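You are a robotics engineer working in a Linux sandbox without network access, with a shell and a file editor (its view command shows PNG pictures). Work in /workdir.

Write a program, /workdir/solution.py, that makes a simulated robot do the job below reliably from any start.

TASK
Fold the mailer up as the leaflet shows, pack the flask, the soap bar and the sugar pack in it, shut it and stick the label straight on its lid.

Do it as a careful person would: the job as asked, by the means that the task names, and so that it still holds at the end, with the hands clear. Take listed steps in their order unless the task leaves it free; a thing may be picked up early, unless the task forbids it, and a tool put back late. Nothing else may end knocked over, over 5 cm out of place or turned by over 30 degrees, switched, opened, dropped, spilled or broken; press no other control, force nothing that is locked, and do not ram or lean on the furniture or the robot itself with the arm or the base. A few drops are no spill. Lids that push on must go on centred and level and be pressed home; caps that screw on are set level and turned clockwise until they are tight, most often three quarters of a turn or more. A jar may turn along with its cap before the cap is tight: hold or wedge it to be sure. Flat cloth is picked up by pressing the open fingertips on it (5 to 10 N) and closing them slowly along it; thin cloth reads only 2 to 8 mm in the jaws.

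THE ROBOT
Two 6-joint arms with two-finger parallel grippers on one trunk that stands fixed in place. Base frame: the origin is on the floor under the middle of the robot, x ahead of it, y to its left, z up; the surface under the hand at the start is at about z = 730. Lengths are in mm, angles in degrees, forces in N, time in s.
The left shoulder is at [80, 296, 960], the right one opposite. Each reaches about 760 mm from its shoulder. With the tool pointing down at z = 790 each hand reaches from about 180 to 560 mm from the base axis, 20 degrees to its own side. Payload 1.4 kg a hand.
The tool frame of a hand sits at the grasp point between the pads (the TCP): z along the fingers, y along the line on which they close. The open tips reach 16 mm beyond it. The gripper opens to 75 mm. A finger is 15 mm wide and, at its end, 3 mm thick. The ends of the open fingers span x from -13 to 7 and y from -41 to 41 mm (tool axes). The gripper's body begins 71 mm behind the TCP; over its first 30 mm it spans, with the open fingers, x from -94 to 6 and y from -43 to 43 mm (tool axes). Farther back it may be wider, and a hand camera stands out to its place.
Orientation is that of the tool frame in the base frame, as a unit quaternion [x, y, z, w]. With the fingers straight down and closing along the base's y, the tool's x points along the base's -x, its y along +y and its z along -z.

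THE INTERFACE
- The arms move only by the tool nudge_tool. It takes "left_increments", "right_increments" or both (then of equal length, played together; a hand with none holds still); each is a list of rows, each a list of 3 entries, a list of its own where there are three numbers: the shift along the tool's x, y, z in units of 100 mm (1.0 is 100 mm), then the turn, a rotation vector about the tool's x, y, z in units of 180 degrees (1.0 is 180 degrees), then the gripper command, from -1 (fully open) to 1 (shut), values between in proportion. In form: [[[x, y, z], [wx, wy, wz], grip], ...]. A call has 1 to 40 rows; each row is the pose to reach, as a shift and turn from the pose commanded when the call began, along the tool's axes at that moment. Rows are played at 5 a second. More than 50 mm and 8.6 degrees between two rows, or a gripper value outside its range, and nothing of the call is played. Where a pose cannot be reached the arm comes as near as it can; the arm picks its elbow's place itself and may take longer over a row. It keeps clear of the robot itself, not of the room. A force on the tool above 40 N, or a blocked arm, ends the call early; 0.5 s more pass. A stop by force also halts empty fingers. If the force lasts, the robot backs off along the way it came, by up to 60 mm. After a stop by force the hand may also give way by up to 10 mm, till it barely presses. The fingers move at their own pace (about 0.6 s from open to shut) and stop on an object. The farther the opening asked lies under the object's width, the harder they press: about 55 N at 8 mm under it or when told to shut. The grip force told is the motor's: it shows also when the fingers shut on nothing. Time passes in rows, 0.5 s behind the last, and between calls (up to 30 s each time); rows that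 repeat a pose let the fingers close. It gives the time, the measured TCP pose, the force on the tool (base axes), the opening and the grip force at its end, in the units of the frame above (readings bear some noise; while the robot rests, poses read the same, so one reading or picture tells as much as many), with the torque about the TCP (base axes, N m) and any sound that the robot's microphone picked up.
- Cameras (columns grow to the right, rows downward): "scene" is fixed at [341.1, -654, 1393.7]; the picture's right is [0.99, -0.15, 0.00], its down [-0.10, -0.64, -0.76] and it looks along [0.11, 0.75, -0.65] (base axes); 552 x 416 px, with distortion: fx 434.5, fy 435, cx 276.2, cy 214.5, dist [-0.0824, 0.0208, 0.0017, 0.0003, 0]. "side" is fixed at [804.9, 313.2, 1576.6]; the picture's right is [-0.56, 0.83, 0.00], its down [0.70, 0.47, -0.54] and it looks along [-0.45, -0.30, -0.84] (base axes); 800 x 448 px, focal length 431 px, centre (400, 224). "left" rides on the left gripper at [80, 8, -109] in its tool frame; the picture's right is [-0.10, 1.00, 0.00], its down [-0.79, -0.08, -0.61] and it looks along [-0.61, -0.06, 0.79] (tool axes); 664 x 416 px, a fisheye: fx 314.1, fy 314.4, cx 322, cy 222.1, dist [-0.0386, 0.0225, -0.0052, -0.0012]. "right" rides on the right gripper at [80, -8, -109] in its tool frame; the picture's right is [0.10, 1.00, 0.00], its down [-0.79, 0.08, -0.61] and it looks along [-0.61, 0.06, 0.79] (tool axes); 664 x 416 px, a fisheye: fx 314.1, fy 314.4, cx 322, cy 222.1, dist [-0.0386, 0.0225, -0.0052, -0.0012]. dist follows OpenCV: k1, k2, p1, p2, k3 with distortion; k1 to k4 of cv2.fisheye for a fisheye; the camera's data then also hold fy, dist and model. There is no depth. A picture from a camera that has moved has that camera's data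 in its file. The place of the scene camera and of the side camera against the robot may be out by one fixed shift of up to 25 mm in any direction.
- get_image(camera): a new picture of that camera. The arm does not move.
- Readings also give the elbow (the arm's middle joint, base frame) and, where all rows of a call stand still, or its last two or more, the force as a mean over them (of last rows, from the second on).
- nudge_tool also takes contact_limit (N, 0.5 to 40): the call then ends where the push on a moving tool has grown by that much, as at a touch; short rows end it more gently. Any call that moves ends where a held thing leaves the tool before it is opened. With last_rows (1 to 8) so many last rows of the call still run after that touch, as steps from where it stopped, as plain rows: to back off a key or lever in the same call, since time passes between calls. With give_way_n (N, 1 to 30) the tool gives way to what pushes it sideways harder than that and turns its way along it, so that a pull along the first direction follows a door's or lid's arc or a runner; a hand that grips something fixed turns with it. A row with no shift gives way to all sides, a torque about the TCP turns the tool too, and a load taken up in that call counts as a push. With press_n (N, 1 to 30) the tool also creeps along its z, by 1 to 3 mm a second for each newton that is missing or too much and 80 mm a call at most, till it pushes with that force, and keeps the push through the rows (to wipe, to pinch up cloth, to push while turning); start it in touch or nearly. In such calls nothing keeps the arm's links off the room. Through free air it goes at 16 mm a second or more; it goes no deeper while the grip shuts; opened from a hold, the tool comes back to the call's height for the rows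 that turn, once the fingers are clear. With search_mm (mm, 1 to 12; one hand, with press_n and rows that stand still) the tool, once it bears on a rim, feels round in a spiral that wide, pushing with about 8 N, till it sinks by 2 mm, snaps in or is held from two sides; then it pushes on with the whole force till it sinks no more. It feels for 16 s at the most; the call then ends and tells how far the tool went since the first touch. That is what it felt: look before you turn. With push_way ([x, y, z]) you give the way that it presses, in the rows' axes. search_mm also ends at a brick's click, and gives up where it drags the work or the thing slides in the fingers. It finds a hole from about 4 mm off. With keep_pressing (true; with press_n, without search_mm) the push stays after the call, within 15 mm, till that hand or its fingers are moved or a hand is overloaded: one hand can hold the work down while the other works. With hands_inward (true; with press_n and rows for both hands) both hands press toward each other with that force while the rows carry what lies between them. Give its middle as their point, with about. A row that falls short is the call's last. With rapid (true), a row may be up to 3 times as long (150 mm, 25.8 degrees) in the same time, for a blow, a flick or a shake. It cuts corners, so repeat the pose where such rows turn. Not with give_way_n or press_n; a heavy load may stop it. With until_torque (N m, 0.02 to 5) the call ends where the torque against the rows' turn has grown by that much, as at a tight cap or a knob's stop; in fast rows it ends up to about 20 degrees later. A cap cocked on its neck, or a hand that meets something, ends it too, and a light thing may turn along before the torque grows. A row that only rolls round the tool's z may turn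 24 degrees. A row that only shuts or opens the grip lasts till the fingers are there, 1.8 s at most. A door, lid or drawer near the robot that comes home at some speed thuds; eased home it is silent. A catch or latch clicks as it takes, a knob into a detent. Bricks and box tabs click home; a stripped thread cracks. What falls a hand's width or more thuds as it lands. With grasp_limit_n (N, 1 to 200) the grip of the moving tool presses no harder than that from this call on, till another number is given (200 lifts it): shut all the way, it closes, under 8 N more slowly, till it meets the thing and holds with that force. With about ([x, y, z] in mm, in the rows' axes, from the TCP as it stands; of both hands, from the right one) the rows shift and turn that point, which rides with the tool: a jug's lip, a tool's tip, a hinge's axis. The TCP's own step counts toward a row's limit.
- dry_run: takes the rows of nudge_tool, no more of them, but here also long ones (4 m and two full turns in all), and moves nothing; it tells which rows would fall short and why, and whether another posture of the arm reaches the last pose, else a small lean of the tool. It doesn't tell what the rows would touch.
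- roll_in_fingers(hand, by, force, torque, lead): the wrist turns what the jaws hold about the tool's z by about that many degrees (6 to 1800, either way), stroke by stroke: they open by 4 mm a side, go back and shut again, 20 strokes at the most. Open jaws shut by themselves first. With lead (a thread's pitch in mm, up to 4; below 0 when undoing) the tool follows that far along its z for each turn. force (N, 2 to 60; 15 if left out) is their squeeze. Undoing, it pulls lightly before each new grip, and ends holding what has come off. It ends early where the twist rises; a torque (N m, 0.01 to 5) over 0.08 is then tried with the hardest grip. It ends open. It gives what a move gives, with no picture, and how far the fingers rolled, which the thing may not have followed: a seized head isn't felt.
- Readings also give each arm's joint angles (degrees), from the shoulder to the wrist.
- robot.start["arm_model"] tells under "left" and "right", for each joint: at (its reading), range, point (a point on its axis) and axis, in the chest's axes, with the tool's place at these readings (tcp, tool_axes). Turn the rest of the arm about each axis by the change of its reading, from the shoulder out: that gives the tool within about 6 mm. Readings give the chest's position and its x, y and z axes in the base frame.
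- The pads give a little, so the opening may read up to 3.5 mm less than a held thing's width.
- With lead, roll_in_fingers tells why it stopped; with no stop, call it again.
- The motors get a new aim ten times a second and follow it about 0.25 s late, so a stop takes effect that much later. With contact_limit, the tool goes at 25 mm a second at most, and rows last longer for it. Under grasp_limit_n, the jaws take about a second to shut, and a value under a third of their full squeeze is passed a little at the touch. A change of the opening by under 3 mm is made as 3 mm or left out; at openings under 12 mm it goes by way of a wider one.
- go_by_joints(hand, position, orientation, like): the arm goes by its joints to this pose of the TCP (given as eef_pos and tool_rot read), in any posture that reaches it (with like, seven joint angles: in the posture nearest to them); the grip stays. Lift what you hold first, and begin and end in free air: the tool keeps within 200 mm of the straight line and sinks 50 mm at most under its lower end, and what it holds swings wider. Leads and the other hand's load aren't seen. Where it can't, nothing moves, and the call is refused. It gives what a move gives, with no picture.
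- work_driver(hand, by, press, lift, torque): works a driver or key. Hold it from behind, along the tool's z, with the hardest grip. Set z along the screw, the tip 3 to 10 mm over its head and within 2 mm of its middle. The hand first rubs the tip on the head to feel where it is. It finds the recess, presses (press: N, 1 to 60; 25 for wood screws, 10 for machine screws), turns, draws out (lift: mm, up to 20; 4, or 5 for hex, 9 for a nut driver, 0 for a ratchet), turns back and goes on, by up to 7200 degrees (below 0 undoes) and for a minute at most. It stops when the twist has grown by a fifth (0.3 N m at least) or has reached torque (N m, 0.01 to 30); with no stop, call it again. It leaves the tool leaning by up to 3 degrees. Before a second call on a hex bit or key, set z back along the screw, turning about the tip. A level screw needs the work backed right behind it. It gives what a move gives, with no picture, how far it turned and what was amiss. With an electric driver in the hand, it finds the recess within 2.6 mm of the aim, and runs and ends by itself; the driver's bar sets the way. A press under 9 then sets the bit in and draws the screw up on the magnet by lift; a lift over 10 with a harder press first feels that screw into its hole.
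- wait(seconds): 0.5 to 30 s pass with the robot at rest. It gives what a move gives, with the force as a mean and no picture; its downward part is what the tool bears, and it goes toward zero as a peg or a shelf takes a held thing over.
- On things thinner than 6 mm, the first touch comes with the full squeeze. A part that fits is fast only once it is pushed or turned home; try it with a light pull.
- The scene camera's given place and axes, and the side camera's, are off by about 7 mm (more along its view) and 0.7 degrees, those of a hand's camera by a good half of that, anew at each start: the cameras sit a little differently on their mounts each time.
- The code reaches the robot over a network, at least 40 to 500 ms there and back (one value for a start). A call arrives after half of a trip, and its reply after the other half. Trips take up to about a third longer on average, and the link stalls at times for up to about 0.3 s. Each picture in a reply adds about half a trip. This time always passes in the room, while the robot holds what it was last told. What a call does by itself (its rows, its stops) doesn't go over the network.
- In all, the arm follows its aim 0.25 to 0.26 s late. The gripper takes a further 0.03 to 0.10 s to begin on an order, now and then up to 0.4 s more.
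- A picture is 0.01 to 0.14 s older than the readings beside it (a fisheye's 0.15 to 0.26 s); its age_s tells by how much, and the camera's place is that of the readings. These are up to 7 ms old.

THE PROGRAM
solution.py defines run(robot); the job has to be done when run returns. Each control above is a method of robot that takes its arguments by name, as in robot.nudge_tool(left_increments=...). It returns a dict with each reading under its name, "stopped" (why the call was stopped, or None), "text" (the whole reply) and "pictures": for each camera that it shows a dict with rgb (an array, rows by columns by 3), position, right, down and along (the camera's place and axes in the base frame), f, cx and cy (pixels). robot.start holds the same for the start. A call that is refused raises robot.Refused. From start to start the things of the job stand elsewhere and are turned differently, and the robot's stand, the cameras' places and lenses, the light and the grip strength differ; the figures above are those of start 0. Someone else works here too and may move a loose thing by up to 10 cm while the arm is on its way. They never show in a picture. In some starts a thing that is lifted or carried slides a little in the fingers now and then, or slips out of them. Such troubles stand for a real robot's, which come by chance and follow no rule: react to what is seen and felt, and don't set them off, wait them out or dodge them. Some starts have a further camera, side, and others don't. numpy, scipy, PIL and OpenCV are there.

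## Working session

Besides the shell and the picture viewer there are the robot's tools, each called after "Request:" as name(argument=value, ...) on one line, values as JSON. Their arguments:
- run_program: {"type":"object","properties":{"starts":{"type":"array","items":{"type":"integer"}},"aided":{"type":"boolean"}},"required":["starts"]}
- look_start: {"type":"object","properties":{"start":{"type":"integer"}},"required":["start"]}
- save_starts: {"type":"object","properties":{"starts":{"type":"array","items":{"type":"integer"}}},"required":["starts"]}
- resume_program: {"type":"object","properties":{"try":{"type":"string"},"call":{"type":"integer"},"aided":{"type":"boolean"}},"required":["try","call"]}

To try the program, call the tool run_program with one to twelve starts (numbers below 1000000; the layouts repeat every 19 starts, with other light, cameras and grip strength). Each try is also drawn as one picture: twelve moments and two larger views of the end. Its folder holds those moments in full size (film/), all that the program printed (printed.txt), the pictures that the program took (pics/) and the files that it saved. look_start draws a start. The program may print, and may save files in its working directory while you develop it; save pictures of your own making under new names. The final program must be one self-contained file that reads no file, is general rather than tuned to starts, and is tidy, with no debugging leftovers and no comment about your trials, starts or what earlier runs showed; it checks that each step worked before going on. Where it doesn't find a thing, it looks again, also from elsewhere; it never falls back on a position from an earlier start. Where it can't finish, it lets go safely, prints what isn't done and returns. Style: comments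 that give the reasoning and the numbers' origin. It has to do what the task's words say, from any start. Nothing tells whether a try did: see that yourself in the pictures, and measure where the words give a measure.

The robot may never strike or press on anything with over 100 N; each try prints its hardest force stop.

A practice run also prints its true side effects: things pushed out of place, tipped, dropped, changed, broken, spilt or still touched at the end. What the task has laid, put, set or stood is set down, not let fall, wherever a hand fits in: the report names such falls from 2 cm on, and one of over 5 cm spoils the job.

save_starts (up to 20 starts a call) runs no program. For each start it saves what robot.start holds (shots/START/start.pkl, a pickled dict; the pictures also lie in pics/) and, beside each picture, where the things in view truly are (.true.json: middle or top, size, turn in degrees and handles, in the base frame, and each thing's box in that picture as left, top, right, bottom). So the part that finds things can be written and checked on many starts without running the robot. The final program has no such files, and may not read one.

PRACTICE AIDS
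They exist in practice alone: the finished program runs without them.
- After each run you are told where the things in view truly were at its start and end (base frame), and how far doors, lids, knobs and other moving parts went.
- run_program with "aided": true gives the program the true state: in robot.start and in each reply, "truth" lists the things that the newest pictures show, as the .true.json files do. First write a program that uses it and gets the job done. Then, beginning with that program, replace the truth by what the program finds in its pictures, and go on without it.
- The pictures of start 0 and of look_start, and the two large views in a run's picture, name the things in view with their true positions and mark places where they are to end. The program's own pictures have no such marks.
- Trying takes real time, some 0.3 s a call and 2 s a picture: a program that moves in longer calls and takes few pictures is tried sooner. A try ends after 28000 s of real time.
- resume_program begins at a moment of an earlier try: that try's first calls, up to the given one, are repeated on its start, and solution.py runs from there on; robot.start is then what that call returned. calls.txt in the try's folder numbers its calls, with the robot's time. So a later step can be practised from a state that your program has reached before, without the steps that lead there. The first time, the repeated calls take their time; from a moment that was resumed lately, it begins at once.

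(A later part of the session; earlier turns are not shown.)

```bash
cd /workdir && cat src/job.py src/track.py
```

```text
# ---------------------------------------------------------------- the job

class Job(Packer):
    """The stages of the job. Each first brings the mailer to a site, then does what is still to do, and checks it."""

    def lacks(self, crease, least):
        return self.tracker.angles[crease] < least

    def require(self, crease, least):
        self.check(not self.lacks(crease, least), f'the {crease} panel stands at {self.tracker.angles[crease]:.0f} degrees, not {least} or more')

    def find_things(self):
        self.survey(list(LOOKS))
        self.aside = max(self.aside, *[abs(self.things[name].T[1, 3]) + 70 for name in ITEMS])
        self.find_leaflet()
        self.locate('label')

    def raise_panel(self, site, name, least, peak):
        if self.lacks(name, least):
            self.shift(site)
            self.fold_flat(name, least, peak)

    def raise_first_ear(self):
        """Till an ear stands there is no hold to move the blank by, so the one comes first that lies better."""
        def ease(name):
            return self.best(self.prise_options(name), lambda *option: self.rate_prise(name, 178, card, *option))[1]

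        self.clear_way([self.tracker.M])
        card = self.card()
        self.fold_flat(max([side + ' back ear' for side in HANDS], key=ease), 90, 178)

    def crease_end(self, site, side):
        self.shift(site)
        holder = self.hold_front([other(side)], [72])
        for _ in range(2):
            if self.lacks(side + ' front ear', 85):
                self.fold_front_ear(side)
        self.require(side + ' front ear', 80)
        if self.lacks(side + ' outer', 15):
            self.raise_side(side)
        self.require(side + ' outer', 15)
        for _ in range(2):
            if self.lacks(side + ' top', 30):
                self.break_top(side)
        self.require(side + ' top', 30)
        self.let_go(holder)

    def fold_body(self, site):
        """Raise the back wall, which does not stand by itself, and roll the left side over the ears."""
        if self.lacks('left outer', 75):
            self.clear_way([site])
            # While the lid lies flat, the leaflet may keep the blank short of its site.
            self.shift(max((pose([-back, 0, 0]) @ site for back in range(0, 100, 5)), key=lambda M: min(self.clearance(M), 8)))
            self.park('left')
            self.raise_back('left', site)
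            self.hold_back_ear('right')
            self.close_side('left')
            self.let_go('right', 30, 40, 50)
            self.look('right', moved=4, changed={'back': 85, 'right outer': 20}, spread=3)

    def fold_right_side(self, site):
        if self.lacks('right outer', 75):
            self.shift(site)
            self.hold_side('left')
            self.close_side('right')
            self.let_go('left', 30)

    def lock_sides(self):
        for side in HANDS[::-1]:
            if self.clicks < 4:
                self.press_home(side)
        self.check(self.clicks >= 4, f'only {self.clicks} of the four tabs have clicked home')
        for hand in HANDS:
            self.park(hand)
        self.look('scene', moved=3, changed={'back': 87, 'lid': 0}, spread=2)

    def load(self, site, name):
        if name in self.things:
            self.shift(site)
            self.pack(name)

    def fold_flaps(self, site):
        self.shift(site)
        if self.lacks('tuck', 55) or self.lacks('right wing', 88):
            self.hold_lid('left')
            if self.lacks('tuck', 35):
                self.turn_tuck('right')
            if self.lacks('tuck', 55):
                self.fold_tuck('right')
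            if self.lacks('right wing', 88):
                self.fold_wing('right')
            self.let_go('left', 35, 85)
        self.require('tuck', 55)
        self.require('right wing', 88)

    def fold_left_wing(self, site):
        if self.lacks('left wing', 88):
            self.shift(site)
            self.hold_front(['right'], [45, 60])
            self.go('right', self.here('right'), push=-6 * UP)
            self.fold_wing('left')
            self.let_go('right')
        self.require('left wing', 88)

    def close(self, site):
        if self.lacks('lid', 85):
            self.shift(site)
            self.park('right')
            self.shut('left')
        self.require('lid', 85)
        self.choose_label_grip()        # the shut box cannot be shifted, so its site has to suit the label too

    def put_label_on(self):
        if not self.held:
            self.take_label()
        _, hand, grip = self.held
        self.lay_label(hand, grip)
        self.find_label(hand)

    def stick_label(self):
        hand = nearer(self.tracker.M)
        self.smooth_label(self.find_label(hand))
        askew = yaw(inv(self.find_label(hand)) @ self.tracker.M)
        self.check(abs(askew) < 10, f'the label lies {askew:.0f} degrees askew')

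    # ------------------------------------------------------------ choosing the site

    def best_site(self, stage, *args):
        """The mailer's pose at which a stage has room, found by rehearsing it. Moving it or an item costs a little too."""
        M, costs = self.tracker.M, {}

        def site(step):
            return pose(M[:3, 3] + [10 * step[0], 10 * step[1], 0], rot('z', yaw(M) + 3 * step[2]))

        def cost(step):
            if step not in costs:
                area = self.work_area([site(step)])
                items = sum(np.clip(1 - self.things[name].distance(area).min() / 35, 0, 0.3) for name in ITEMS if name in self.things)
                rehearsal = Rehearsal(self, min(costs.values(), default=np.inf))
                rehearsal.want = 0.4 * items + 0.1 * any(step) + 0.012 * np.linalg.norm(step) + (site(step)[1, 3] / 250) ** 4
                with contextlib.suppress(Outdone):
                    getattr(rehearsal, stage)(site(step), *args)
                costs[step] = rehearsal.want
            return costs[step]

        # The arms work best square to the mailer, with its middle about 360 mm ahead.
        square = [tuple(np.rint([(x - M[0, 3]) / 10, -share * M[1, 3] / 10, wrap(-90 - yaw(M)) / 3]).astype(int))
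                  for x in (360, 330, 300) for share in (0, 1)]
        best = min([*square, (0, 0, 0)], key=cost)
        ways = sorted(np.array(list(np.ndindex(3, 3, 3))) - 1, key=np.linalg.norm)
        for size in (4, 2, 1):
            while True:
                # Steps along one axis come first; slanting ones only where much is still amiss.
                moves = [tuple(best + size * way) for way in ways if np.abs(way).sum() == 1 or cost(best) > 0.7]
                better = next((move for move in moves if cost(move) < cost(best)), None)
                if better is None:
                    break
                best = better
        return site(best)

    # ------------------------------------------------------------ from stage to stage

    def withdraw(self):
        """Let go of the card and take both hands away."""
        for hand, arm in self.arms.items():
            if arm.adrift:
                self.anchor(hand)
            if not len(arm.load) and self.spare(self.posture(hand), card=self.card()) < 0:
                with contextlib.suppress(Failure):
                    self.let_go(hand, min(arm.width + 28, 75), 80)
        for hand in HANDS:
            self.park(hand)

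    def review(self):
        """After a mishap, look at the mailer from both sides, trusting no crease."""
        for hand in HANDS:
            self.peer(hand, self.tracker.M[:3, 3], 300, (30, 45))
            self.look(hand, 'scene', moved=15, changed=self.tracker.angles if hand == HANDS[0] else None)

    def perform(self, stage, *args):
        if stage in AT_A_SITE:
            args = self.best_site(stage, *args), *args
        getattr(self, stage)(*args)

    def attempt(self, what, stage, *args):
        """Do a stage; after a failure get clear, look again and take it up anew. Tells whether it is done."""
        for again in range(4):
            self.margin = Job.margin + 10 * again
            try:
                if again:
                    self.withdraw()
                    if self.things:
                        self.review()
                self.perform(stage, *args)
                return True
            except (Failure, self.robot.Refused) as trouble:
                print(f'Trouble with {what}: {trouble}')
        return False


class Outdone(Exception):
    """A better site is known than the one that is being rehearsed."""


class Rehearsal(Job):
    """Goes through a stage on the model alone, and adds up how short of room its steps are."""

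    def __init__(self, job, limit):
        self.arms, self.tracker, self.clicks = copy.deepcopy((job.arms, job.tracker, job.clicks))
        self.things = {name: thing for name, thing in job.things.items() if name not in ITEMS}
        self.hands = {name: nearer(thing.T) for name, thing in job.things.items()}
        self.want, self.limit = 0, limit

    def note(self, score):
        self.want += max(0.55 - score, 0) ** 2 + 6 * max(-0.1 - score, 0)
        if self.want > self.limit:
            raise Outdone

    def choose(self, options, rating, what, least=None):
        option, score = self.best(options, rating)
        self.note(score)
        return option

    def go(self, hand, *path, opening=None, push=None, point=TIP, **_):
        arm = self.arms[hand]
        arm.goal = arm.q = arm.solve(path[-1], 0)
        arm.told = arm.goal if push is None else arm.goal + arm.give(arm.goal, push, point)
        if opening is not None:
            arm.opening = arm.width = np.ravel(opening)[-1]
        self.note(0.45 + min(self.spare(self.posture(hand), touching=True) / 15, arm.leeway(arm.goal) / 10))

    def travel(self, hand, T, opening=None):
        self.go(hand, T, opening=opening)

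    def creep(self, hand, T, back):
        self.go(hand, T)

    def look(self, *names, changed=None, **_):
        self.tracker.loosen(0, changed or {})

    def check(self, condition, trouble):
        pass

    def dwell(self):
        pass

    def clear_way(self, sites):
        pass

    def sweep(self, site):
        return [site]

    def shift(self, site):
        self.note(self.clearance(site) / 6 - 0.8)
        super().shift(site)
        self.tracker.put(site)

    def seat(self, side, clicks):
        self.press_tabs(side, [19], clicks)
        self.clicks = clicks

    def fold_flat(self, name, least, peak):
        for rest in (0, least - 12):
            self.look(changed={name: rest})
            self.prise(name, peak)

    def load(self, site, name):
        self.shift(site)
        self.choose(self.GRIPS, lambda *grip: self.rate_berth(self.hands[name], name, *grip), name)


STAGES = (('finding the mailer', 'find_mailer'),
          ('finding the goods and the label', 'find_things'),
          ('creasing a back ear', 'raise_first_ear'),
          *[(f'creasing the {side} back ear', 'raise_panel', side + ' back ear', 90, 178) for side in HANDS],
          *[(f'creasing the {side} inner wall', 'raise_panel', side + ' inner', 60, 118) for side in HANDS],
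          ('raising the front wall', 'raise_panel', 'front', 74, 150),
          *[(f'creasing the {side} end', 'crease_end', side) for side in HANDS],
          ('raising the back wall and rolling the left side', 'fold_body'),
          ('rolling the right side', 'fold_right_side'),
          ('locking the sides', 'lock_sides'),
          *[(f'packing the {name}', 'load', name) for name in ITEMS],
          ('folding the tuck flap and the right wing', 'fold_flaps'),
          ('folding the left wing', 'fold_left_wing'),
          ('shutting the lid', 'close'),
          ('laying the label on the lid', 'put_label_on'),
          ('rubbing the label down', 'stick_label'))
AT_A_SITE = ('raise_panel', 'crease_end', 'fold_body', 'fold_right_side', 'load', 'fold_flaps', 'fold_left_wing', 'close')


def run(robot):
    job, stages = Job(robot), list(STAGES)
    while stages and job.attempt(*stages[0]):
        del stages[0]
    try:
        if job.held and job.held[0] in ITEMS:
            job.put_back()
        job.withdraw()
    except (Failure, robot.Refused) as trouble:
        print(f'The hands may not be clear: {trouble}')
    print('Not done: ' + '; '.join(what for what, *_ in stages) if stages else 'Done.')


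# ---------------------------------------------------------------- following the mailer in pictures

def profiles(image, uv, normals, offsets):
    """Image values along a line through each pixel."""
    grid = (uv[:, None] + normals[:, None] * offsets[None, :, None]).astype(np.float32)
    return cv2.remap(image, grid[..., 0], grid[..., 1], cv2.INTER_LINEAR, borderMode=cv2.BORDER_REPLICATE)


CARD_COLOUR = np.array([190, 161, 117], np.float32)      # lit card, after white balance


def white_balance(picture, pts):
    """The gains that give the card its known colour; it is expected at most of these points."""
    uv, ok = picture.project(pts)
    colours = cv2.blur(picture.rgb, (3, 3))[uv[ok, 1].astype(int), uv[ok, 0].astype(int)] + 1.0
    warmth = np.log(colours[:, 0] / colours[:, 2])
    # Whatever the cast, card is this warm; table and hands are 0.4 colder than the card.
    colours = colours[(warmth > 0.2) & (warmth < 0.75) & (colours[:, 1] > 50)]
    if len(colours) < 20:
        return np.ones(3, np.float32)
    return np.float32(CARD_COLOUR / np.median(colours[colours[:, 1] >= np.median(colours[:, 1])], 0))


def is_card(colour):
    red, green, blue = np.moveaxis(colour + 3.0, -1, 0)
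    return (red > 1.28 * blue) & (red < 2.5 * blue) & (green > 1.08 * blue) & (red > 1.05 * green) & (red < 1.5 * green)


def silhouette(picture, rims):
    """The pixels that these closed lines of points enclose."""
    mask = np.zeros(picture.rgb.shape[:2], np.uint8)
    uv = np.int32(picture.project(np.vstack(rims))[0] * 8)
    for line in np.split(uv, np.cumsum([len(rim) for rim in rims])[:-1]):
        cv2.fillPoly(mask, [line], 1, shift=3)
    return mask


class Tracker:
    """A Kalman filter over the arms' errors, the fixed cameras' errors and the mailer's state."""

    def __init__(self, arms):
        self.arms = arms
        spreads = {'left': ARM_SPREAD, 'right': ARM_SPREAD,
                   'scene': [14, 14, 16, 0.7, 0.7, 0.7], 'mailer': [100, 100, 0.01, 0.01, 0.01, 20] + [0.01] * len(CREASES)}
        ends = np.cumsum([len(s) for s in spreads.values()])
        self.block = {name: np.arange(end - len(s), end) for (name, s), end in zip(spreads.items(), ends)}
        self.x = np.zeros(ends[-1])
        self.P = np.diag(np.concatenate(list(spreads.values())) ** 2)

    @staticmethod
    def unpack(y):
        M = pose([y[0], y[1], TABLE + y[2]], rot('z', y[5]) @ from_rotvec(np.radians([y[3], y[4], 0])))
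        return M, dict(zip(CREASES, y[6:]))

    @property
    def M(self):
        return self.unpack(self.x[self.block['mailer']])[0]

    @property
    def angles(self):
        return self.unpack(self.x[self.block['mailer']])[1]

    def expect(self, index, value, spread):
        """Forget what was known of one number of the state."""
        self.P[index, :] = self.P[:, index] = 0
        self.P[index, index] = spread ** 2
        self.x[index] = value

    def put(self, M):
        """The mailer has been moved to this pose."""
        self.x[self.block['mailer'][[0, 1, 5]]] = *M[:2, 3], yaw(M)

    def loosen(self, moved, changed, spread=3):
        """The mailer may have moved by about so many mm, and these creases are now expected at these angles, give or take the spread."""
        mailer = self.block['mailer']
        self.P[mailer[[0, 1, 5]], mailer[[0, 1, 5]]] += np.array([moved, moved, moved / 2]) ** 2
        for crease, angle in changed.items():
            self.expect(mailer[6 + CREASES.index(crease)], angle, spread)

    def camera(self, picture):
        """The camera's expected pose, and how it changes with the state."""
        name, block = picture.name, self.block[picture.name]
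        H = np.zeros((6, len(self.x)))
        if name in HANDS:
            def place(errors):
                return self.arms[name].camera(picture.q, picture.way, errors)
        else:
            def place(errors):
                return picture.given @ twist(errors)
        C = place(self.x[block])
        for i, step in zip(block, np.eye(len(block)) * 0.01):
            H[:, i] = untwist(inv(C) @ place(self.x[block] + step)) / 0.01
        return C, H

    def edge_points(self, y, C, chosen, height):
        """Border points in the camera's frame; y holds the camera's correction and the mailer's state."""
        poses = np.array(list(panel_poses(*self.unpack(y[6:])).values()))
        T = (inv(C @ twist(y[:6])) @ poses)[EDGE_PANEL[chosen]]
        return np.einsum('nij,nj->ni', T[:, :3], np.c_[EDGE_AT[chosen], height, np.ones(len(chosen))])

    def outline(self, y, C, picture):
        """The border points that should stand against something other than card."""
        poses = panel_poses(*self.unpack(y[6:]))
        T = np.array(list(poses.values()))[EDGE_PANEL]
        camera = C @ twist(y[:6])
        eye = camera[:3, 3]
        above = np.einsum('ni,ni->n', eye - T[:, :3, 3], T[:, :3, 2]) > CARD / 2
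        height = np.where(above, CARD, 0)
        pts = np.einsum('nij,nj->ni', T[:, :3], np.c_[EDGE_AT, height, np.ones(len(T))])
        out = np.einsum('nij,nj->ni', T[:, :3, :2], EDGE_OUT)
        uv, ok = picture.project(pts, camera)
        along = unit(picture.project(pts + np.cross(out, T[:, :3, 2]), camera)[0] - uv)
        normal = np.c_[along[:, 1], -along[:, 0]]
        normal *= np.sign(np.einsum('ni,ni->n', picture.project(pts + out, camera)[0] - uv, normal))[:, None]
        reach = np.linalg.norm(pts - eye, axis=1)
        ok &= first_hit(poses, eye, pts - out * 0.5)[0] > reach - 6
        ok &= first_hit(poses, eye, eye + picture.rays(uv + 2.5 * normal) @ camera[:3, :3].T)[1] < 0
        ok &= ~profiles(picture.covered, uv, normal, np.array([-2.0, 2.0])).any(1)
        chosen = np.flatnonzero(ok)
        return chosen, height[chosen], uv[chosen], normal[chosen]

    @staticmethod
    def find_edges(picture, uv, normal, reach):
        """Offsets (px) along the normals to the nearest strong step from card to something else."""
        limit = np.ceil(reach.max()) + 3
        s = np.arange(-limit, limit + 0.1, 0.5)
        colour = profiles(picture.colour, uv, normal, s)
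        red, blue = colour[..., 0], colour[..., 2]
        warmth = (red - blue) / (red + blue + 10)
        drop = -2 * gaussian_filter1d(red - 1.1 * blue, 1.5, axis=1, order=1)
        good = (np.roll(warmth, 5, 1) > 0.16) & (np.roll(warmth, -4, 1) < 0.14) & (np.abs(s) <= reach[:, None])
        good &= profiles(picture.covered, uv, normal, s) == 0
        score = np.where(good, drop, 0) * np.exp(-0.5 * (s / reach[:, None]) ** 2)
        k = np.clip(score.argmax(1), 1, len(s) - 2)
        i = np.arange(len(k))
        a, b, c = drop[i, k - 1], drop[i, k], drop[i, k + 1]
        return s[k] + 0.5 * np.clip(0.5 * (a - c) / np.minimum(a - 2 * b + c, -1e-6), -1, 1), score[i, k] > 3

    def search(self, pictures, creases):
        """Turn these creases, and shift and turn the mailer unless it is held, till its silhouette best covers
        the card in the pictures. Tells whether that has changed anything."""
        held = any(arm.squeeze > 10 and 1 < arm.width < 20 for arm in self.arms.values())
        free = [6 + CREASES.index(name) for name in creases] + ([] if held else [0, 1, 5])
        mailer = self.block['mailer']
        y0, y = self.x[mailer], self.x[mailer]
        doubt = np.diag(np.linalg.inv(self.P))[mailer] ** -0.5
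        doubt[[0, 1, 5]] = np.hypot(doubt[[0, 1, 5]], (2, 2, 1))
        # A pixel counts by its width in mm, which makes an error of one pixel cost the same in every camera.
        votes = [np.float32(np.where(is_card(cv2.blur(p.colour, (3, 3))), 1.0, p.covered - 1.0)
                            * np.linalg.norm(p.T[:3, 3] - self.M[:3, 3]) / p.f[0]) for p in pictures]

        def score(y):
            poses = panel_poses(*self.unpack(y))
            rims = [apply(poses[name], RIMS[name]) for name in PANELS]
            agreement = sum(np.vdot(vote, silhouette(p, rims)) for p, vote in zip(pictures, votes))
            return agreement - 60 * np.log1p(((y - y0) / doubt) ** 2).sum()

        for _ in range(8):
            before = y
            for k in sorted(free):
                steps = np.array([2, 4, 7, 11, 16, 24, 36, 54, 80]) / (2 if k == 5 else 1)
                trials = [y + step * np.eye(len(y))[k] for step in (*steps, *-steps)]
                y = max([y] + [trial for trial in trials if k < 6 or -8 < trial[k] < 150], key=score)
            if y is before:
                break
        self.x[mailer] = y
        self.P[mailer, mailer] += (y - y0) ** 2
        return np.abs(y - y0).max() > 2

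    def update(self, pictures, creases=(), otherwise=None):
        """Take these pictures in, starting from what was expected or, if more edges then fit, from the other angles given
        or else from the result of a search. Returns how many edge points fit."""
        # Panels that stand get nudged by the hands, so they never become quite certain.
        for k in self.block['mailer'][6:]:
            if self.x[k] > 10 and self.P[k, k] < 6:
                self.P[k, k] += 1
        trials = [(copy.copy(self), [copy.copy(picture) for picture in pictures]) for _ in range(2)]
        for trial, _ in trials:
            trial.x, trial.P = self.x.copy(), self.P.copy()
        if otherwise:
            trials[1][0].loosen(0, otherwise, 4)
        elif not trials[1][0].search(pictures, creases):
            del trials[1]
        counts = [sum(map(trial.observe, copies)) for trial, copies in trials]
        best = int(counts[-1] > counts[0] + 8)
        self.counts = counts
        self.adopt(trials[best][0].x, trials[best][0].P)
        return counts[best]

    def adopt(self, x, P):
        self.x, self.P = x, (P + P.T) / 2
        for hand in HANDS:
            self.arms[hand].errors = x[self.block[hand]]

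    def observe(self, picture):
        """Fit the model's edges to a picture and take the result into the state. Returns the points that fit."""
        name = picture.name
        C, H = self.camera(picture)
        mailer = self.block['mailer']
        H = np.vstack([H, np.eye(len(self.x))[mailer]])
        y0 = np.r_[np.zeros(6), self.x[mailer]]
        prior = H @ self.P @ H.T
        if name in HANDS:
            prior[:6, :6] += np.diag([0.4] * 3 + [0.1] * 3) ** 2      # what the arm model leaves over
        firmness = np.linalg.inv(prior)
        y, spread = np.r_[untwist(inv(C) @ picture.T), y0[6:]], prior
        for shrink in (1, 0.6, 0.35, 0.2, 0.1, 0.05, 0.02, 0, 0):
            chosen, height, uv, normal = self.outline(y, C, picture)
            if len(chosen) < 10:
                return 0
            J = np.array([np.einsum('ni,ni->n', picture.pixels(self.edge_points(y + d, C, chosen, height))[0] - uv, normal)
                          for d in np.eye(len(y)) * 0.01]).T / 0.01
            doubt = np.sqrt(np.einsum('ni,ij,nj->n', J, prior, J))
            # An edge is found to within a pixel, and the model has it right to within half a millimetre.
            blur = np.maximum(1, 0.5 * picture.f[0] / np.linalg.norm(self.edge_points(y, C, chosen, height), axis=1))
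            reach = 2 * np.maximum(shrink * np.minimum(doubt, 22), blur)
            offset, found = self.find_edges(picture, uv, normal, reach)
            step = np.zeros(len(y))
            for _ in range(6):
                weight = found / (1 + ((offset - J @ step) / (reach / 4)) ** 2) / (reach / 2) ** 2
                spread = np.linalg.inv(J.T @ (J * weight[:, None]) + firmness)
                step = spread @ (J.T @ (weight * offset) - firmness @ (y - y0))
            y = y + step
        fitting = int(np.sum(found & (np.abs(offset - J @ step) < blur)))
        picture.T = C @ twist(y[:6])
        picture.fit = (fitting, len(chosen), (y - y0) @ firmness @ (y - y0), y[:6])
        if fitting < 0.3 * len(chosen):
            return 0
        gain = self.P @ H.T @ firmness
        self.adopt(self.x + gain @ (y - y0), self.P - gain @ (prior - spread) @ gain.T)
        return fitting
```

```bash
cd /workdir && cat src/dev.py exp/common.py exp/all.py; cat tools/calls.py | head -50; cat tools/fast.py
```

```text
import pickle, json, time, base64, zlib, traceback
np.set_printoptions(precision=2, suppress=True, linewidth=200)
class Dev:
    """development wrapper: logs all calls"""
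    def __init__(s, robot):
        Dev.it = s; s.r = robot; s.start = robot.start; s.Refused = robot.Refused; s.n = N0; s.txt = open('log.txt', 'w'); s.bot = None; s.strict = False; s.verbose = False
        s.log = [('start', {}, robot.start, {})]; s.truth = {}; s.note(robot.start)
    def note(s, r):
        s.fresh = []
        for t in r.get('truth') or []:
            s.truth[t['name']] = t; s.fresh.append(t['name'])
        for n in list(s.fresh):
            w = 'mailer ' + n.split()[-2] + ' wall' if n.endswith(' ear') else None
            if w and w not in s.fresh and np.hypot(*s.truth[n]['axis'][:2]) < 0.5:
                a = s.truth[n]['axis']; y = np.radians(s.truth['mailer']['yaw']); out = np.array([-np.sin(y), np.cos(y)]) * (1 if 'back' in n else -1)
                s.truth[w] = dict(now=float(np.degrees(np.arctan2(abs(a[2]), np.sign(a[2]) * out @ a[:2])))); s.fresh.append(w)
    def say(s, *a):
        s.txt.write(' '.join(map(str, (f'[{s.n}]', *a))) + '\n'); s.txt.flush()
    def angles(s):
        m = s.truth.get('mailer', {})
        return f"M{m.get('centre')} {m.get('yaw')} t{m.get('tilt')} " + ' '.join(f"{''.join(w[0] for w in n.split()[1:])}={s.truth[n]['now']:.1f}" for n in sorted(s.fresh) if abs(s.truth[n].get('now', 0)) > 0.25)
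    def __getattr__(s, name):
        f = getattr(s.r, name)
        def call(**kw):
            r = f(**kw); s.n += 1; s.note(r)
            ex = {}
            if s.bot: ex = {h: dict(told=a.told.copy(), goal=a.goal.copy(), q=a.q.copy(), way=a.way.copy()) for h, a in s.bot.arms.items()}; ex['x'] = s.bot.tracker.x.copy()
            s.log.append((name, kw, r, ex))
            odd = [l for l in r['text'].split('\n') if l and not l.startswith(('time', 'left_', 'right_', 'chest', 'taken', 'stops so far')) and 'joints allow' not in l]
            if odd or r['stopped']: s.say('ODD', [o[:70] for o in odd])
            if s.strict and name != 'dry_run' and ('out of reach' in r['text'] or r['stopped'] and 'contact_limit' not in kw): raise RuntimeError('stop')
            if r.get('time', 0) > globals().get('CAP', 1e9): raise RuntimeError('time cap')
            return r
        return call
    def state(s):
        b = s.bot
        def plain(o):
            if type(o).__module__ == Bot.__module__ and not isinstance(o, (Dev, Picture)):
                return ('OBJ', type(o).__name__, {k: plain(v) for k, v in o.__dict__.items() if k not in ('robot', 'reply', 'bot') and not (isinstance(o, Tracker) and k == 'arms')})
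            if isinstance(o, dict): return {k: plain(v) for k, v in o.items()}
            if isinstance(o, (Picture, Dev)): return None
            return o
        return pickle.dumps((s.n, plain(b)))
    def mark(s, name):
        open(f'mark_{name}.pkl', 'wb').write(s.state()); s.say('MARK', name)
    def restore(s):
        def build(o):
            if isinstance(o, tuple) and len(o) == 3 and isinstance(o[0], str) and o[0] == 'OBJ':
                x = object.__new__(globals()[o[1]]); x.__dict__.update({k: build(v) for k, v in o[2].items()}); return x
            if isinstance(o, dict): return {k: build(v) for k, v in o.items()}
            return o
        b = build(pickle.loads(zlib.decompress(base64.b64decode(STATE)))[1]); b.tracker.arms = b.arms; b.robot = s; s.bot = b; b.reply = s.start
        return b
    def save(s):
        def small(r):
            if not r.get('pictures'): return r
            return {**r, 'pictures': {k: {**p, 'rgb': cv2.imencode('.jpg', np.uint8(p['rgb'])[..., ::-1], [cv2.IMWRITE_JPEG_QUALITY, 93, cv2.IMWRITE_JPEG_SAMPLING_FACTOR, cv2.IMWRITE_JPEG_SAMPLING_FACTOR_444])[1].tobytes()} for k, p in r['pictures'].items()}}
        L = [(n, kw, small(r), {k: v.astype(np.float64)[np.triu_indices(len(v))] if k == 'P' else v for k, v in ex.items()}) for n, kw, r, ex in s.log]
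        for k in range(0, len(L), 300): pickle.dump(L[k:k + 300], open(f'log{k // 300}.pkl', 'wb'))

def run(robot):
    d = Dev(robot)
    try:
        experiment(d)
    except Exception:
        t = [l[:150] for l in traceback.format_exc().split("\n") if l.strip(" ~^")]; d.say("\n".join(t[3:5] + t[-3:]))
    finally:
        d.save()
        if d.bot: d.mark('end')

TRUE = {'mailer front wall': 'front', 'mailer back wall': 'back', 'mailer lid': 'lid', 'mailer tuck flap': 'tuck'}
for _s in HANDS: TRUE.update({f'mailer {_s} {a}': f'{_s} {c}' for a, c in (('inner wall', 'inner'), ('outer wall', 'outer'), ('wall top', 'top'), ('front ear', 'front ear'), ('back ear', 'back ear'), ('lid wing', 'wing'))})
MOCK = globals().get('MOCK', False)
def now(d): return {TRUE[k]: v['now'] for k, v in d.truth.items() if k in TRUE}
def where(b, h, point=TIP): return apply(inv(b.tracker.M) @ b.arms[h].true_pose(), point).round(1)
def tips(b, h): w = b.arms[h].width / 2; return f"{where(b, h, [0, -w, 16])}{where(b, h, [0, w, 16])} f{b.arms[h].squeeze}"
def aided_look(b, *names, moved=0, changed=None, spread=8, otherwise=None):
    d = b.robot; tr = b.tracker; ps = [b.picture(name) for name in names]
    tr.loosen(moved, changed or {}, spread)
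    for k in range(len(names)): d.log[-1 - k][3].update(P=tr.P.astype(np.float64), x0=tr.x.copy(), changed=changed, moved=moved, spread=spread, otherwise=otherwise, true=now(d), fresh=list(d.fresh), names=names)
    if not MOCK and d.helped:
        for k, v in now(d).items(): tr.expect(tr.block['mailer'][6 + CREASES.index(k)], v, 0.3)
    n = [tr.update(ps, changed or (), otherwise)]
    if otherwise and not MOCK: d.say('either', tr.counts)
    wrong = ' '.join(f"{short(k)}{tr.angles[k]:.0f}/{v:.0f}" for k, v in now(d).items() if abs(tr.angles[k] - v) > 5)
    m = d.truth.get('mailer'); off = np.r_[tr.M[:2, 3] - m['centre'][:2], wrap(yaw(tr.M) - m['yaw'])] if m else np.zeros(3)
    jump = np.abs(off - getattr(d, 'off', 0)).max() > 3 if 'off' in d.__dict__ else True
    if not MOCK and (changed or d.verbose or not all(n) or jump or wrong != d.__dict__.get('wrong')):
        d.say('look', ''.join(x[0] for x in names), *n, f'off{off.round()}' if jump else '', *[f'{short(k)}~{v:.0f}' for k, v in list((changed or {}).items())[:4]], f'WRONG {wrong}' if wrong and wrong != d.__dict__.get('wrong') else '', d.angles())
    if not MOCK and d.rescue:
        seen = {t['name'] for l in d.log[-len(names):] for t in l[2].get('truth') or []} | set(d.fresh)
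        for k in seen & set(TRUE):
            v = d.truth[k]['now']
            if abs(tr.angles[TRUE[k]] - v) > 14: d.say('RESCUE', short(TRUE[k])); tr.expect(tr.block['mailer'][6 + CREASES.index(TRUE[k])], v, 2)
    d.wrong = wrong
    if jump: d.off = off
    return sum(n)
def short(k): return ''.join(w[0] for w in k.split()) if ' ' in k else k[:2]
def aid(helped=False):
    Dev.helped = helped; Dev.rescue = globals().get('RESCUE', False)
    find0 = find
    def found(picture, looks, T, reach, ground=WOOD):
        s, T = find0(picture, looks, T, reach, ground); d = Dev.it
        n = [k for k, v in LOOKS.items() if v[-1] == looks[-1]][0]; t = d.truth.get(n)
        if t and not MOCK: d.say('find', n[:4], f'{s:.2f}', np.r_[T[:2, 3] - t['centre'][:2] - d.off[:2], wrap(yaw(T) - t['yaw'])].round())
        return s, T
    globals()['find'] = found
    Bot.glance = aided_look
    choose, go = Folder.choose, Bot.go
    def chosen(b, options, rating, what, *a):
        o = choose(b, options, rating, what, *a); s = f"{what[4:]} {' '.join(str(x) if np.isscalar(x) else str(np.round(x[:2, -1] if np.ndim(x) == 2 else x, 1)) for x in o)}"
        if what != 'a view' and s != b.robot.__dict__.get('chosen'): b.robot.say(s, round(rating(*o), 1))
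        b.robot.chosen = s; return o
    site0 = Job.best_site
    def sited(b, *a):
        S = site0(b, *a); b.robot.say('site', *S[:2, 3].round().astype(int), round(yaw(S))); return S
    Job.best_site = sited
    def went(b, h, *a, **k):
        go(b, h, *a, **k); d = b.robot
        if d.verbose: d.say(h[0], tips(b, h), d.angles())
    Folder.choose, Bot.go = chosen, went
def whole(d, last=99, first=None):
    """the job from its start or from a saved state on"""
    aid(); b = d.bot = d.restore() if STATE else Job(d)
    globals()['print'] = d.say
    for k in range(getattr(b, 'stage', 0) if first is None else first, min(len(STAGES), last + 1)):
        t = time.process_time(); b.stage = k
        if not b.attempt(*STAGES[k]): d.say('GIVEN UP', k); break
        b.stage = k + 1; open(f'mark_{k}.pkl', 'wb').write(d.state())
        d.say('DONE', k, STAGES[k][1], f'{time.process_time() - t:.0f}s', *([f"{n[:4]}{np.r_[x.T[:2, 3] - (d.truth[n]['centre'][:2] + d.off[:2] if n in d.truth and n in LOOKS else 0), yaw(x.T) - (d.truth[n]['yaw'] if n in d.truth and n in LOOKS else 0)].round()}" for n, x in b.things.items()] if k == 1 and not MOCK else []))
    else:
        if last > 50: b.withdraw()
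    return b
RESCUE = True
CAP = 3300
def experiment(d): whole(d)
"""calls.py RUN lo hi: fingertips in the true mailer frame (gauge-corrected) and what changed, call by call"""
import sys,re; sys.path.insert(0,'/workdir/tools')
from lib import *
run,lo,hi=sys.argv[1],int(sys.argv[2]),int(sys.argv[3]); S=states(run); TT=truths(run); b=up(bot_from(run,'end')); n0=min(S); last={}; m0=None
def short(k): return ''.join(w[0] for w in k.split()) if ' ' in k else {'lid':'lid'}.get(k,k[:2])
ref=int(sys.argv[4]) if len(sys.argv)>4 else lo
set_state(b,S[ref][1]); G=b.tracker.M@inv(tpose(TT[ref-n0]['mailer']))
for n in range(lo,min(hi,max(S))+1):
    ang,ex,r,nm,kw=S[n]; m=TT[n-n0]['mailer']; s=''
    if nm=='nudge_tool':
        h='left' if 'left_increments' in kw else 'right'; a=b.arms[h]; set_state(b,ex); q=np.array(r[h+'_joint angles'])[a.USED]
        p=apply(inv(G@tpose(m))@a.true_pose(q,0),TIP); s=f"{h[0]} {p[0]:.0f},{p[1]:.0f},{p[2]:.0f} w{r[h+'_grip_width']:.0f}"
    M=(*m['centre'][:2],m['yaw'],m['tilt']); ch=[]
    if m0 is None or np.abs(np.subtract(M,m0)).max()>1.5: ch.append('M%d,%d,%d'%M[:3]+(f' t{M[3]}' if M[3] else '')); m0=M
    for k,v in ang.items():
        if abs(v-last.get(k,0))>=2.5: ch.append(f'{short(k)}={v:.0f}'); last[k]=v
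    odd=[l[:230] for l in r['text'].split('\n') if 'out of reach' in l or 'heard' in l]
    if ch or odd or (s and os.environ.get('ALL')): print(n,s,*ch,*odd)
"""logs without decoding pictures; per-call records"""
import sys,re; sys.path.insert(0,'/workdir/tools')
import lib
from lib import *
from multiprocessing import Pool
@functools.lru_cache(2)
def rawlog(run): return sum([pickle.load(open(f,'rb')) for f in sorted(glob.glob(folder(run)+'/log?.pkl'))],[])
lib.log=rawlog
def runs(n): return sorted([f"{n}:{d.split('start')[-1]}" for d in glob.glob(f'/workdir/runs/{int(n):03d}_start*')],key=lambda r:int(r.split(':')[1]))
def lines(run,pat): return [(int(re.match(r'\[(\d+)',l)[1]),l.strip()) for l in open(folder(run)+'/log.txt') if re.match(r'\[\d',l) and re.search(pat,l)]
class Run:
    def __init__(s,run): s.name=run; s.S=states(run); s.TT=truths(run); s.b=up(bot_from(run,'end')); s.n0=min(s.S)
    def ref(s,n):
        set_state(s.b,s.S[n][1]); s.G=s.b.tracker.M@inv(tpose(s.TT[n-s.n0]['mailer']))
    def hand(s,n): return 'left' if 'left_increments' in s.S[n][4] else 'right' if 'right_increments' in s.S[n][4] else None
    def pose(s,n,h):
        ang,ex,r,nm,kw=s.S[n]; a=s.b.arms[h]; set_state(s.b,ex); return inv(s.G@tpose(s.TT[n-s.n0]['mailer']))@a.true_pose(np.array(r[h+'_joint angles'])[a.USED],0)
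    def tip(s,n,h,p=TIP): return apply(s.pose(n,h),p)
    def ang(s,n,*k): return [round(s.S[n][0].get(x,0)) for x in k]
    def width(s,n,h): return s.S[n][2][h+'_grip_width']
def each(f,n):
    with Pool(2) as p:
        for r in p.imap(f,runs(n) if not isinstance(n,list) else n):
            if r: print(r,flush=True)
```

```bash
cd /workdir && export OMP_NUM_THREADS=1 && python3 tools/lg.py 82:0 655 790 | cut -c1-190 | head -60; ALL=1 python3 tools/calls.py 82:0 690 735
```

```text
[663] look r 92  tu~60 li~0  tf=66
[663] right wing 175 200 1 0.6
[675] look r 122  rw~94 li~0  M384,-7,732 -105 rlw=98
[677] DONE 16 fold_flaps 5s
[677] site 362 -24 -101
[677] front wall left 65 34 1
[680] look l 112  WRONG rt73/80 rw92/98 M384,-7,731 -105
[689] front wall right 45 34 1
[692] look r 149  WRONG rt72/80 M364,-15,731 -101
[697] left wing 180 -33 1 0.6
[709] look l 0 off[16 -19 -7] lw~94 li~0 WRONG rt72/80 fr86/91 li0/11 lw94/12 M342,-1,734 -94 t2 bw=93 fw=91 llw=12 l=11
[709] RESCUE lw
[712] look slr 211 off[-6 -3 0] lw~94 li~0 WRONG rt72/80 lw92/12 
[712] RESCUE lw
[715] Trouble with folding the left wing: the left wing panel stands at 12 degrees, not 88 or more
[725] look ls 167  fr~87 ba~91 li~12 tu~62 WRONG rt74/80 fr85/91 tu62/56 M333,-1,731 -86 llw=9 l=1 tf=56
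[730] look rs 404  WRONG fr85/91 lt87/80 
[730] site 329 -4 -86
[730] front wall right 45 34 0.8
[732] look r 141  WRONG lt87/80 bw=90
[737] left wing 175 -20 -1 0.5
[739] look l 175  WRONG lt88/80 li105/99 M330,-1,732 -87 fw=88
[749] look l 99 off[-8 3 -2] lw~94 li~0 WRONG rt73/80 lt87/80 rw102/97 li105/99 M330,-2,732 -87 llw=98
[752] DONE 17 fold_left_wing 9s
[752] site 322 1 -89
[753] lid 20 1
[755] look l 85  WRONG rt72/80 lt87/80 rw102/97 li106/99 M330,-2,731 -87
[764] ODD ['stopped in row 6 (left hand): the held thing left the tool; the comman']
[779] look ls 164 off[-7 -11 -1] li~88 tu~89 WRONG rt71/80 lt87/80 rw102/97 li105/99 M334,-1,731 -86 l=91 tf=88
[779] label 0 35 0 0.8
[779] DONE 18 close 2s
[786] find labe 0.71 [-2 3 -4]
[786] label 0 35 0 0.8
690 l -384,-126,225 w35 M364,-15,-101 ro=90 rt=80 rfe=90 ri=99 lfe=90 rbe=90 fr=89 lo=90 lt=80 ba=89 rw=98 li=99 lbe=90 tu=65
691 r 81,-65,89 w40
693 r 71,-66,78 w40
694 r 54,-63,60 w40
695 r 40,-63,40 w40
696 r 40,-61,41 w3
697 r 41,-63,39 w3
698 l -163,105,171 w44
700 l -131,99,144 w44
701 l -126,59,144 w44 M363,-15,-101 t2 ba=93 lw=13
702 l -114,52,140 w44 lw=22
703 l -99,55,133 w44
704 l -81,66,127 w44 lid=14 lw=16
705 l -71,71,118 w44 M362,-16,-101 lw=19
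706 l -64,64,111 w15 lid=11
708 l -101,76,137 w75 M342,-1,-94 t2 lw=12
713 r 42,-58,40 w3
714 r 41,-48,40 w35 M337,-1,-88 lid=7
715 r 74,-51,96 w35 M335,-1,-87 lid=4
716 l -90,89,138 w75
717 l -156,110,183 w75 M333,-1,-86 lw=9 tu=56
718 r 74,-52,94 w63 lid=1
719 r 117,-63,163 w63
720 l -388,6,224 w75
721 r 371,-42,224 w63
722 l -9,-68,187 w75
726 l -386,10,226 w75
727 r -10,-74,189 w75
731 r 78,-69,88 w40
733 r 65,-70,77 w40
734 r 52,-66,60 w40
735 r 38,-64,38 w40
```

```bash
cd /workdir && export OMP_NUM_THREADS=1 && for s in 0 29 33 36; do echo == $s; grep -E "wing|lw~|rw~" runs/082_start$s/log.txt | cut -c1-170; done; python3 - <<'E'
import sys; sys.path.insert(0,'tools')
from lib import *
print(PANELS['left wing'].outline, PANELS['tuck'].outline, PANELS['lid'].outline)
E
```

```text
== 0
[663] right wing 175 200 1 0.6
[675] look r 122  rw~94 li~0  M[384.0, -7.0, 732.0] -105.0 t0 bw=89.4 lbe=89.5 liw=98.8 lwt=80.4 l=-0.9 rbe=89.5 riw=98.9 rlw=98.0 row=89.6 rwt=80.4
[697] left wing 180 -33 1 0.6
[709] look l 0 off[ 16. -19.  -7.] lw~94 li~0 WRONG rt72/80 fr86/91 li0/11 lw94/12 M[342.0, -1.0, 734.0] -94.0 t2 bw=93.4 fw=91.2 llw=11.8 lwt=80.4 l=11.1 rbe=89.5 rfe=89
[712] look slr 211 off[-6. -3.  0.] lw~94 li~0 WRONG rt72/80 lw92/12 M[342.0, -1.0, 734.0] -94.0 t2 bw=93.4 fw=91.2 llw=11.8 lwt=80.4 l=11.1 rbe=89.5 rfe=89.5 riw=98.9 rl
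[715] Trouble with folding the left wing: the left wing panel stands at 12 degrees, not 88 or more
[737] left wing 175 -20 -1 0.5
[749] look l 99 off[-8.  3. -2.] lw~94 li~0 WRONG rt73/80 lt87/80 rw102/97 li105/99 M[330.0, -2.0, 732.0] -87.0 t0 bw=90.6 fw=87.6 lbe=89.5 liw=98.9 llw=97.9 low=89.6 lwt
[752] DONE 17 fold_left_wing 9s
== 29
[713] right wing 175 200 1 0.4
[725] look r 110 off[ 7. -2. -1.] rw~94 li~0  M[343.0, 59.0, 732.0] -101.0 t0 bw=90.0 lbe=89.5 liw=98.9 llw=0.6 lwt=80.4 rbe=89.5 riw=98.9 rlw=96.0 row=89.6 rwt=80.4
[747] left wing 180 -33 1 0.5
[759] look l 0 off[ 23. -13.  -7.] lw~94 li~0 WRONG lfe84/90 lt74/80 lw94/11 li0/13 M[320.0, 70.0, 734.0] -89.0 t2 bw=93.4 fw=91.2 llw=11.2 lwt=80.3 l=12.6 rbe=89.5 rfe=8
[762] look slr 252 off[ 3. -0.  0.] lw~94 li~0 WRONG fr86/91 lfe82/90 lt73/80 lw97/11 li18/13 M[320.0, 70.0, 734.0] -89.0 t2 bw=93.4 fw=91.2 llw=11.2 lwt=80.3 l=12.6 rbe=
[765] Trouble with folding the left wing: the left wing panel stands at 11 degrees, not 88 or more
[787] left wing 180 -33 1 0.7
[799] look l 0 off[25. -6. -5.] lw~94 li~0 WRONG fr86/91 rt90/80 lfe78/90 lbe84/90 lw94/14 li0/17 M[287.0, 75.0, 734.0] -75.0 t3 bw=93.6 fw=91.1 lbe=89.6 llw=14.4 lwt=80.
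[802] look slr 141 off[-2. -2. -1.] lw~94 li~0 WRONG rt90/80 lfe79/90 lt75/80 lw21/14 ba88/94 M[286.0, 75.0, 734.0] -75.0 t3 bw=93.6 fw=91.1 lbe=89.6 llw=14.4 lwt=80.3 rb
[805] Trouble with folding the left wing: the left wing panel stands at 21 degrees, not 88 or more
[839] left wing 180 -18 1 1
[851] look l 135  lw~94 li~0 WRONG rfe82/90 lfe82/90 lbe80/90 M[281.0, 61.0, 733.0] -89.0 t2 bw=91.1 fw=89.7 lbe=89.5 llw=95.5 low=89.6 lwt=82.0 rbe=89.5 rfe=89.5 riw=98.
[854] DONE 17 fold_left_wing 15s
== 33
[650] right wing 175 200 1 0.5
[662] look r 101 off[10.  0. -2.] rw~94 li~0 WRONG lbe82/90 rbe79/90 ri87/99 lfe79/90 M[351.0, 19.0, 731.0] -105.0 t0 bw=89.4 lbe=89.5 liw=100.3 llw=0.5 low=89.7 lwt=79.6
[683] left wing 180 -33 1 0.6
[695] look l 0 off[ 25. -12.  -7.] lw~94 li~0 WRONG li110/100 lbe83/90 rbe79/90 ri87/99 lfe81/90 lw94/12 li0/12 M[334.0, 33.0, 734.0] -91.0 t3 bw=94.0 fw=91.2 llw=12.0 lw
[698] look slr 346 off[ 4.  1. -0.] lw~94 li~0 WRONG li110/100 lbe83/90 rbe79/90 ri87/99 lfe81/90 lw94/12 li17/12 M[334.0, 33.0, 734.0] -91.0 t3 bw=94.0 fw=91.2 llw=12.0 
[701] Trouble with folding the left wing: the left wing panel stands at 12 degrees, not 88 or more
[723] left wing 175 -20 -1 0.5
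[735] look l 107 off[ 4.  5. -1.] lw~94 li~0 WRONG rt75/80 lbe82/90 rbe79/90 ri88/99 lfe77/90 rw92/98 M[322.0, 30.0, 731.0] -85.0 t0 bw=90.6 fw=88.0 lbe=89.5 llw=97.9 low
[738] DONE 17 fold_left_wing 8s
== 36
[680] right wing 180 213 -1 0.6
[692] look r 119  rw~94 li~0 WRONG rt81/89 ri99/90 rw90/98 M[393.0, 3.0, 731.0] -89.0 t0 bw=90.0 lbe=89.5 liw=98.9 llw=0.4 low=89.6 lwt=80.4 l=-1.4 rbe=89.5 rlw=98.5 rwt=
[702] left wing 180 -33 1 0.7
[714] look l 0 off[ 20. -17.  -7.] lw~94 li~0 WRONG fr86/91 ba89/95 rt81/89 ri99/90 lw94/13 li0/13 rw90/98 M[374.0, 14.0, 735.0] -83.0 t4 bw=95.2 fw=91.2 lbe=89.5 llw=13.
[717] look slr 236 off[ 1. -7. -0.] lw~94 li~0 WRONG fr86/91 ba89/95 rt81/89 ri99/90 lw94/13 li4/13 rw90/98 M[374.0, 14.0, 735.0] -83.0 t4 bw=95.2 fw=91.2 lbe=89.5 llw=13
[720] Trouble with folding the left wing: the left wing panel stands at 13 degrees, not 88 or more
[738] left wing 170 -10 -1 1
[750] look l 122  lw~94 li~0 WRONG li88/99 ri102/90 lfe83/90 lbe83/90 M[365.0, -6.0, 732.0] -74.0 t0 bw=90.6 fw=87.6 lbe=89.5 liw=98.9 llw=97.5 low=89.6 lwt=80.4 rfe=89.5
[753] DONE 17 fold_left_wing 6s
[[ -93.2  230.6]
 [-146.6  211.5]
 [-146.6  173.1]
 [-129.   147.3]
 [-111.1  130.4]
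 [ -99.2  125.5]
 [ -93.2  125. ]] [[ 88.3 237.3]
 [ 88.3 274.8]
 [ 85.6 284.7]
 [ 78.4 292. ]
 [ 68.4 294.6]
 [-68.4 294.6]
 [-78.4 292. ]
 [-85.6 284.7]
 [-88.3 274.8]
 [-88.3 237.3]] [[ 93.2 122. ]
 [ 93.2 237.3]
 [-93.2 237.3]
 [-93.2 122. ]]
```

```bash
cd /workdir && cat tools/pics.py; sed -n 1,60p src/shape.py
```

```text
import sys; sys.path.insert(0,'/workdir/tools')
from lib import *
"""pics.py RUN CAM [ncol] [scale] [sel] [crop]: sheet of a run's pictures"""
run=sys.argv[1]; cams=sys.argv[2].split(','); n=int(sys.argv[3]) if len(sys.argv)>3 else 3; sc=float(sys.argv[4]) if len(sys.argv)>4 else 0.6
L=log(run); n0=int(open(folder(run)+'/solution.py').read().split('\nN0 = ')[-1].split('\n')[0])
ims=[]
for i,(name,kw,r,ex) in enumerate(L):
    if name=='get_image' and kw['camera'] in cams:
        im=np.ascontiguousarray(r['pictures'][kw['camera']]['rgb'])
        if kw['camera'] in HANDS: im=np.ascontiguousarray(im[::-1,::-1])
        if len(sys.argv)>6:
            x0,y0,x1,y1=eval(sys.argv[6]); im=im[y0:y1,x0:x1]
        im=cv2.resize(im,None,fx=sc,fy=sc,interpolation=cv2.INTER_AREA if sc<1 else cv2.INTER_CUBIC)
        cv2.putText(im,f'{len(ims)}:{n0+i}',(3,14),0,0.5,(255,255,0),1); ims.append(im)
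if len(sys.argv)>5 and sys.argv[5]!=':':
    s=sys.argv[5]; ims=eval(f'ims[{s}]') if ':' in s else [ims[int(k)] for k in s.split(',')]
save(sheet(ims,n)); print(len(ims))


# ---------------------------------------------------------------- the room that an arm takes

def lattice(corners, step):
    """Points all over the skin of the solid whose eight corners are given, as a 2 x 2 x 2 array."""
    corners = np.reshape(corners, (2, 2, 2, 3)).astype(float)
    counts = [int(np.linalg.norm(np.diff(corners, axis=k), axis=-1).max() / step) + 2 for k in range(3)]
    u, v, w = [np.c_[1 - t, t] for t in (np.linspace(0, 1, n) for n in counts)]
    points = np.einsum('ai,bj,ck,ijkd->abcd', u, v, w, corners)
    skin = np.ones(counts, bool)
    skin[1:-1, 1:-1, 1:-1] = False
    return points[skin]


def slab(a, b, step):
    """The solid between two rectangles, each given as z, x from, x to, y from, y to."""
    return lattice([[x, y, z] for z, x0, x1, y0, y1 in (a, b) for x in (x0, x1) for y in (y0, y1)], step)


def finger(step):
    """One finger with its pad at y = 0 (tool axes); measured in the hands' pictures of each other."""
    sections = ((16, -6, 6, 0, 2.5), (-2, -20, 6, 0, 5.5), (-36, -55, 7, 0, 19), (-55, -90, 7, 0, 27))
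    return np.vstack([slab(a, b, step * k) for a, b, k in zip(sections, sections[1:], (1, 1.6, 2.2))])


def both(points, opening):
    return np.vstack([(points + [0, opening / 2, 0]) * [1, side, 1] for side in (-1, 1)])


FINGER, ROUGH_FINGER = finger(2.5), finger(9)
PALM = slab((-60, -94, 6, -40, 40), (-85, -94, 6, -43, 43), 18)
PLATFORM = 164, 900         # the robot keeps its arms ahead of or above these, for its own stand
GUARD = 35                  # and it keeps them this far apart


def rod(a, b, radius):
    n = int(np.linalg.norm(np.subtract(a, b)) / max(radius * 0.7, 8)) + 2
    return np.linspace([*a, radius], [*b, radius], n)


def balls(arm, q, opening):
    """The arm as balls (x, y, z, radius), fingers first, where its motors read it to be."""
    tool, p, axes = arm.chain(q)
    eye = arm.lens[:3, 3]
    hand = np.vstack([np.pad(np.vstack([both(ROUGH_FINGER, opening), PALM, arm.load]), ((0, 0), (0, 1))),
                      rod([-44, 0, -100], [-44, 0, -170], 30), rod([-20, 0, -125], eye + [0, 0, -14], 6),
                      rod(eye + [5, 0, -7], eye + [8, 0, -11], 16)])
    hand[:, :3] = apply(tool, hand[:, :3])
    wrist = apply(tool, [-44, 0, -166])
    along = unit(p[3] - p[2])
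    knuckle = p[2] + 55 * along + 50 * np.cross(along, axes[2])       # the forearm is cranked upwards
    return np.vstack([hand, rod(wrist, p[4] + unit(p[4] - wrist) * 8, 42), rod(p[4], p[3], 34),
                      rod(p[3], knuckle, 38), rod(knuckle, p[2], 42)])


def placed(arm, q, opening, T=None):
    """The arm's balls where the motors read them, and where they truly are."""
    read = balls(arm, q, opening)
    T = arm.true_pose(q, 0) if T is None else T
```

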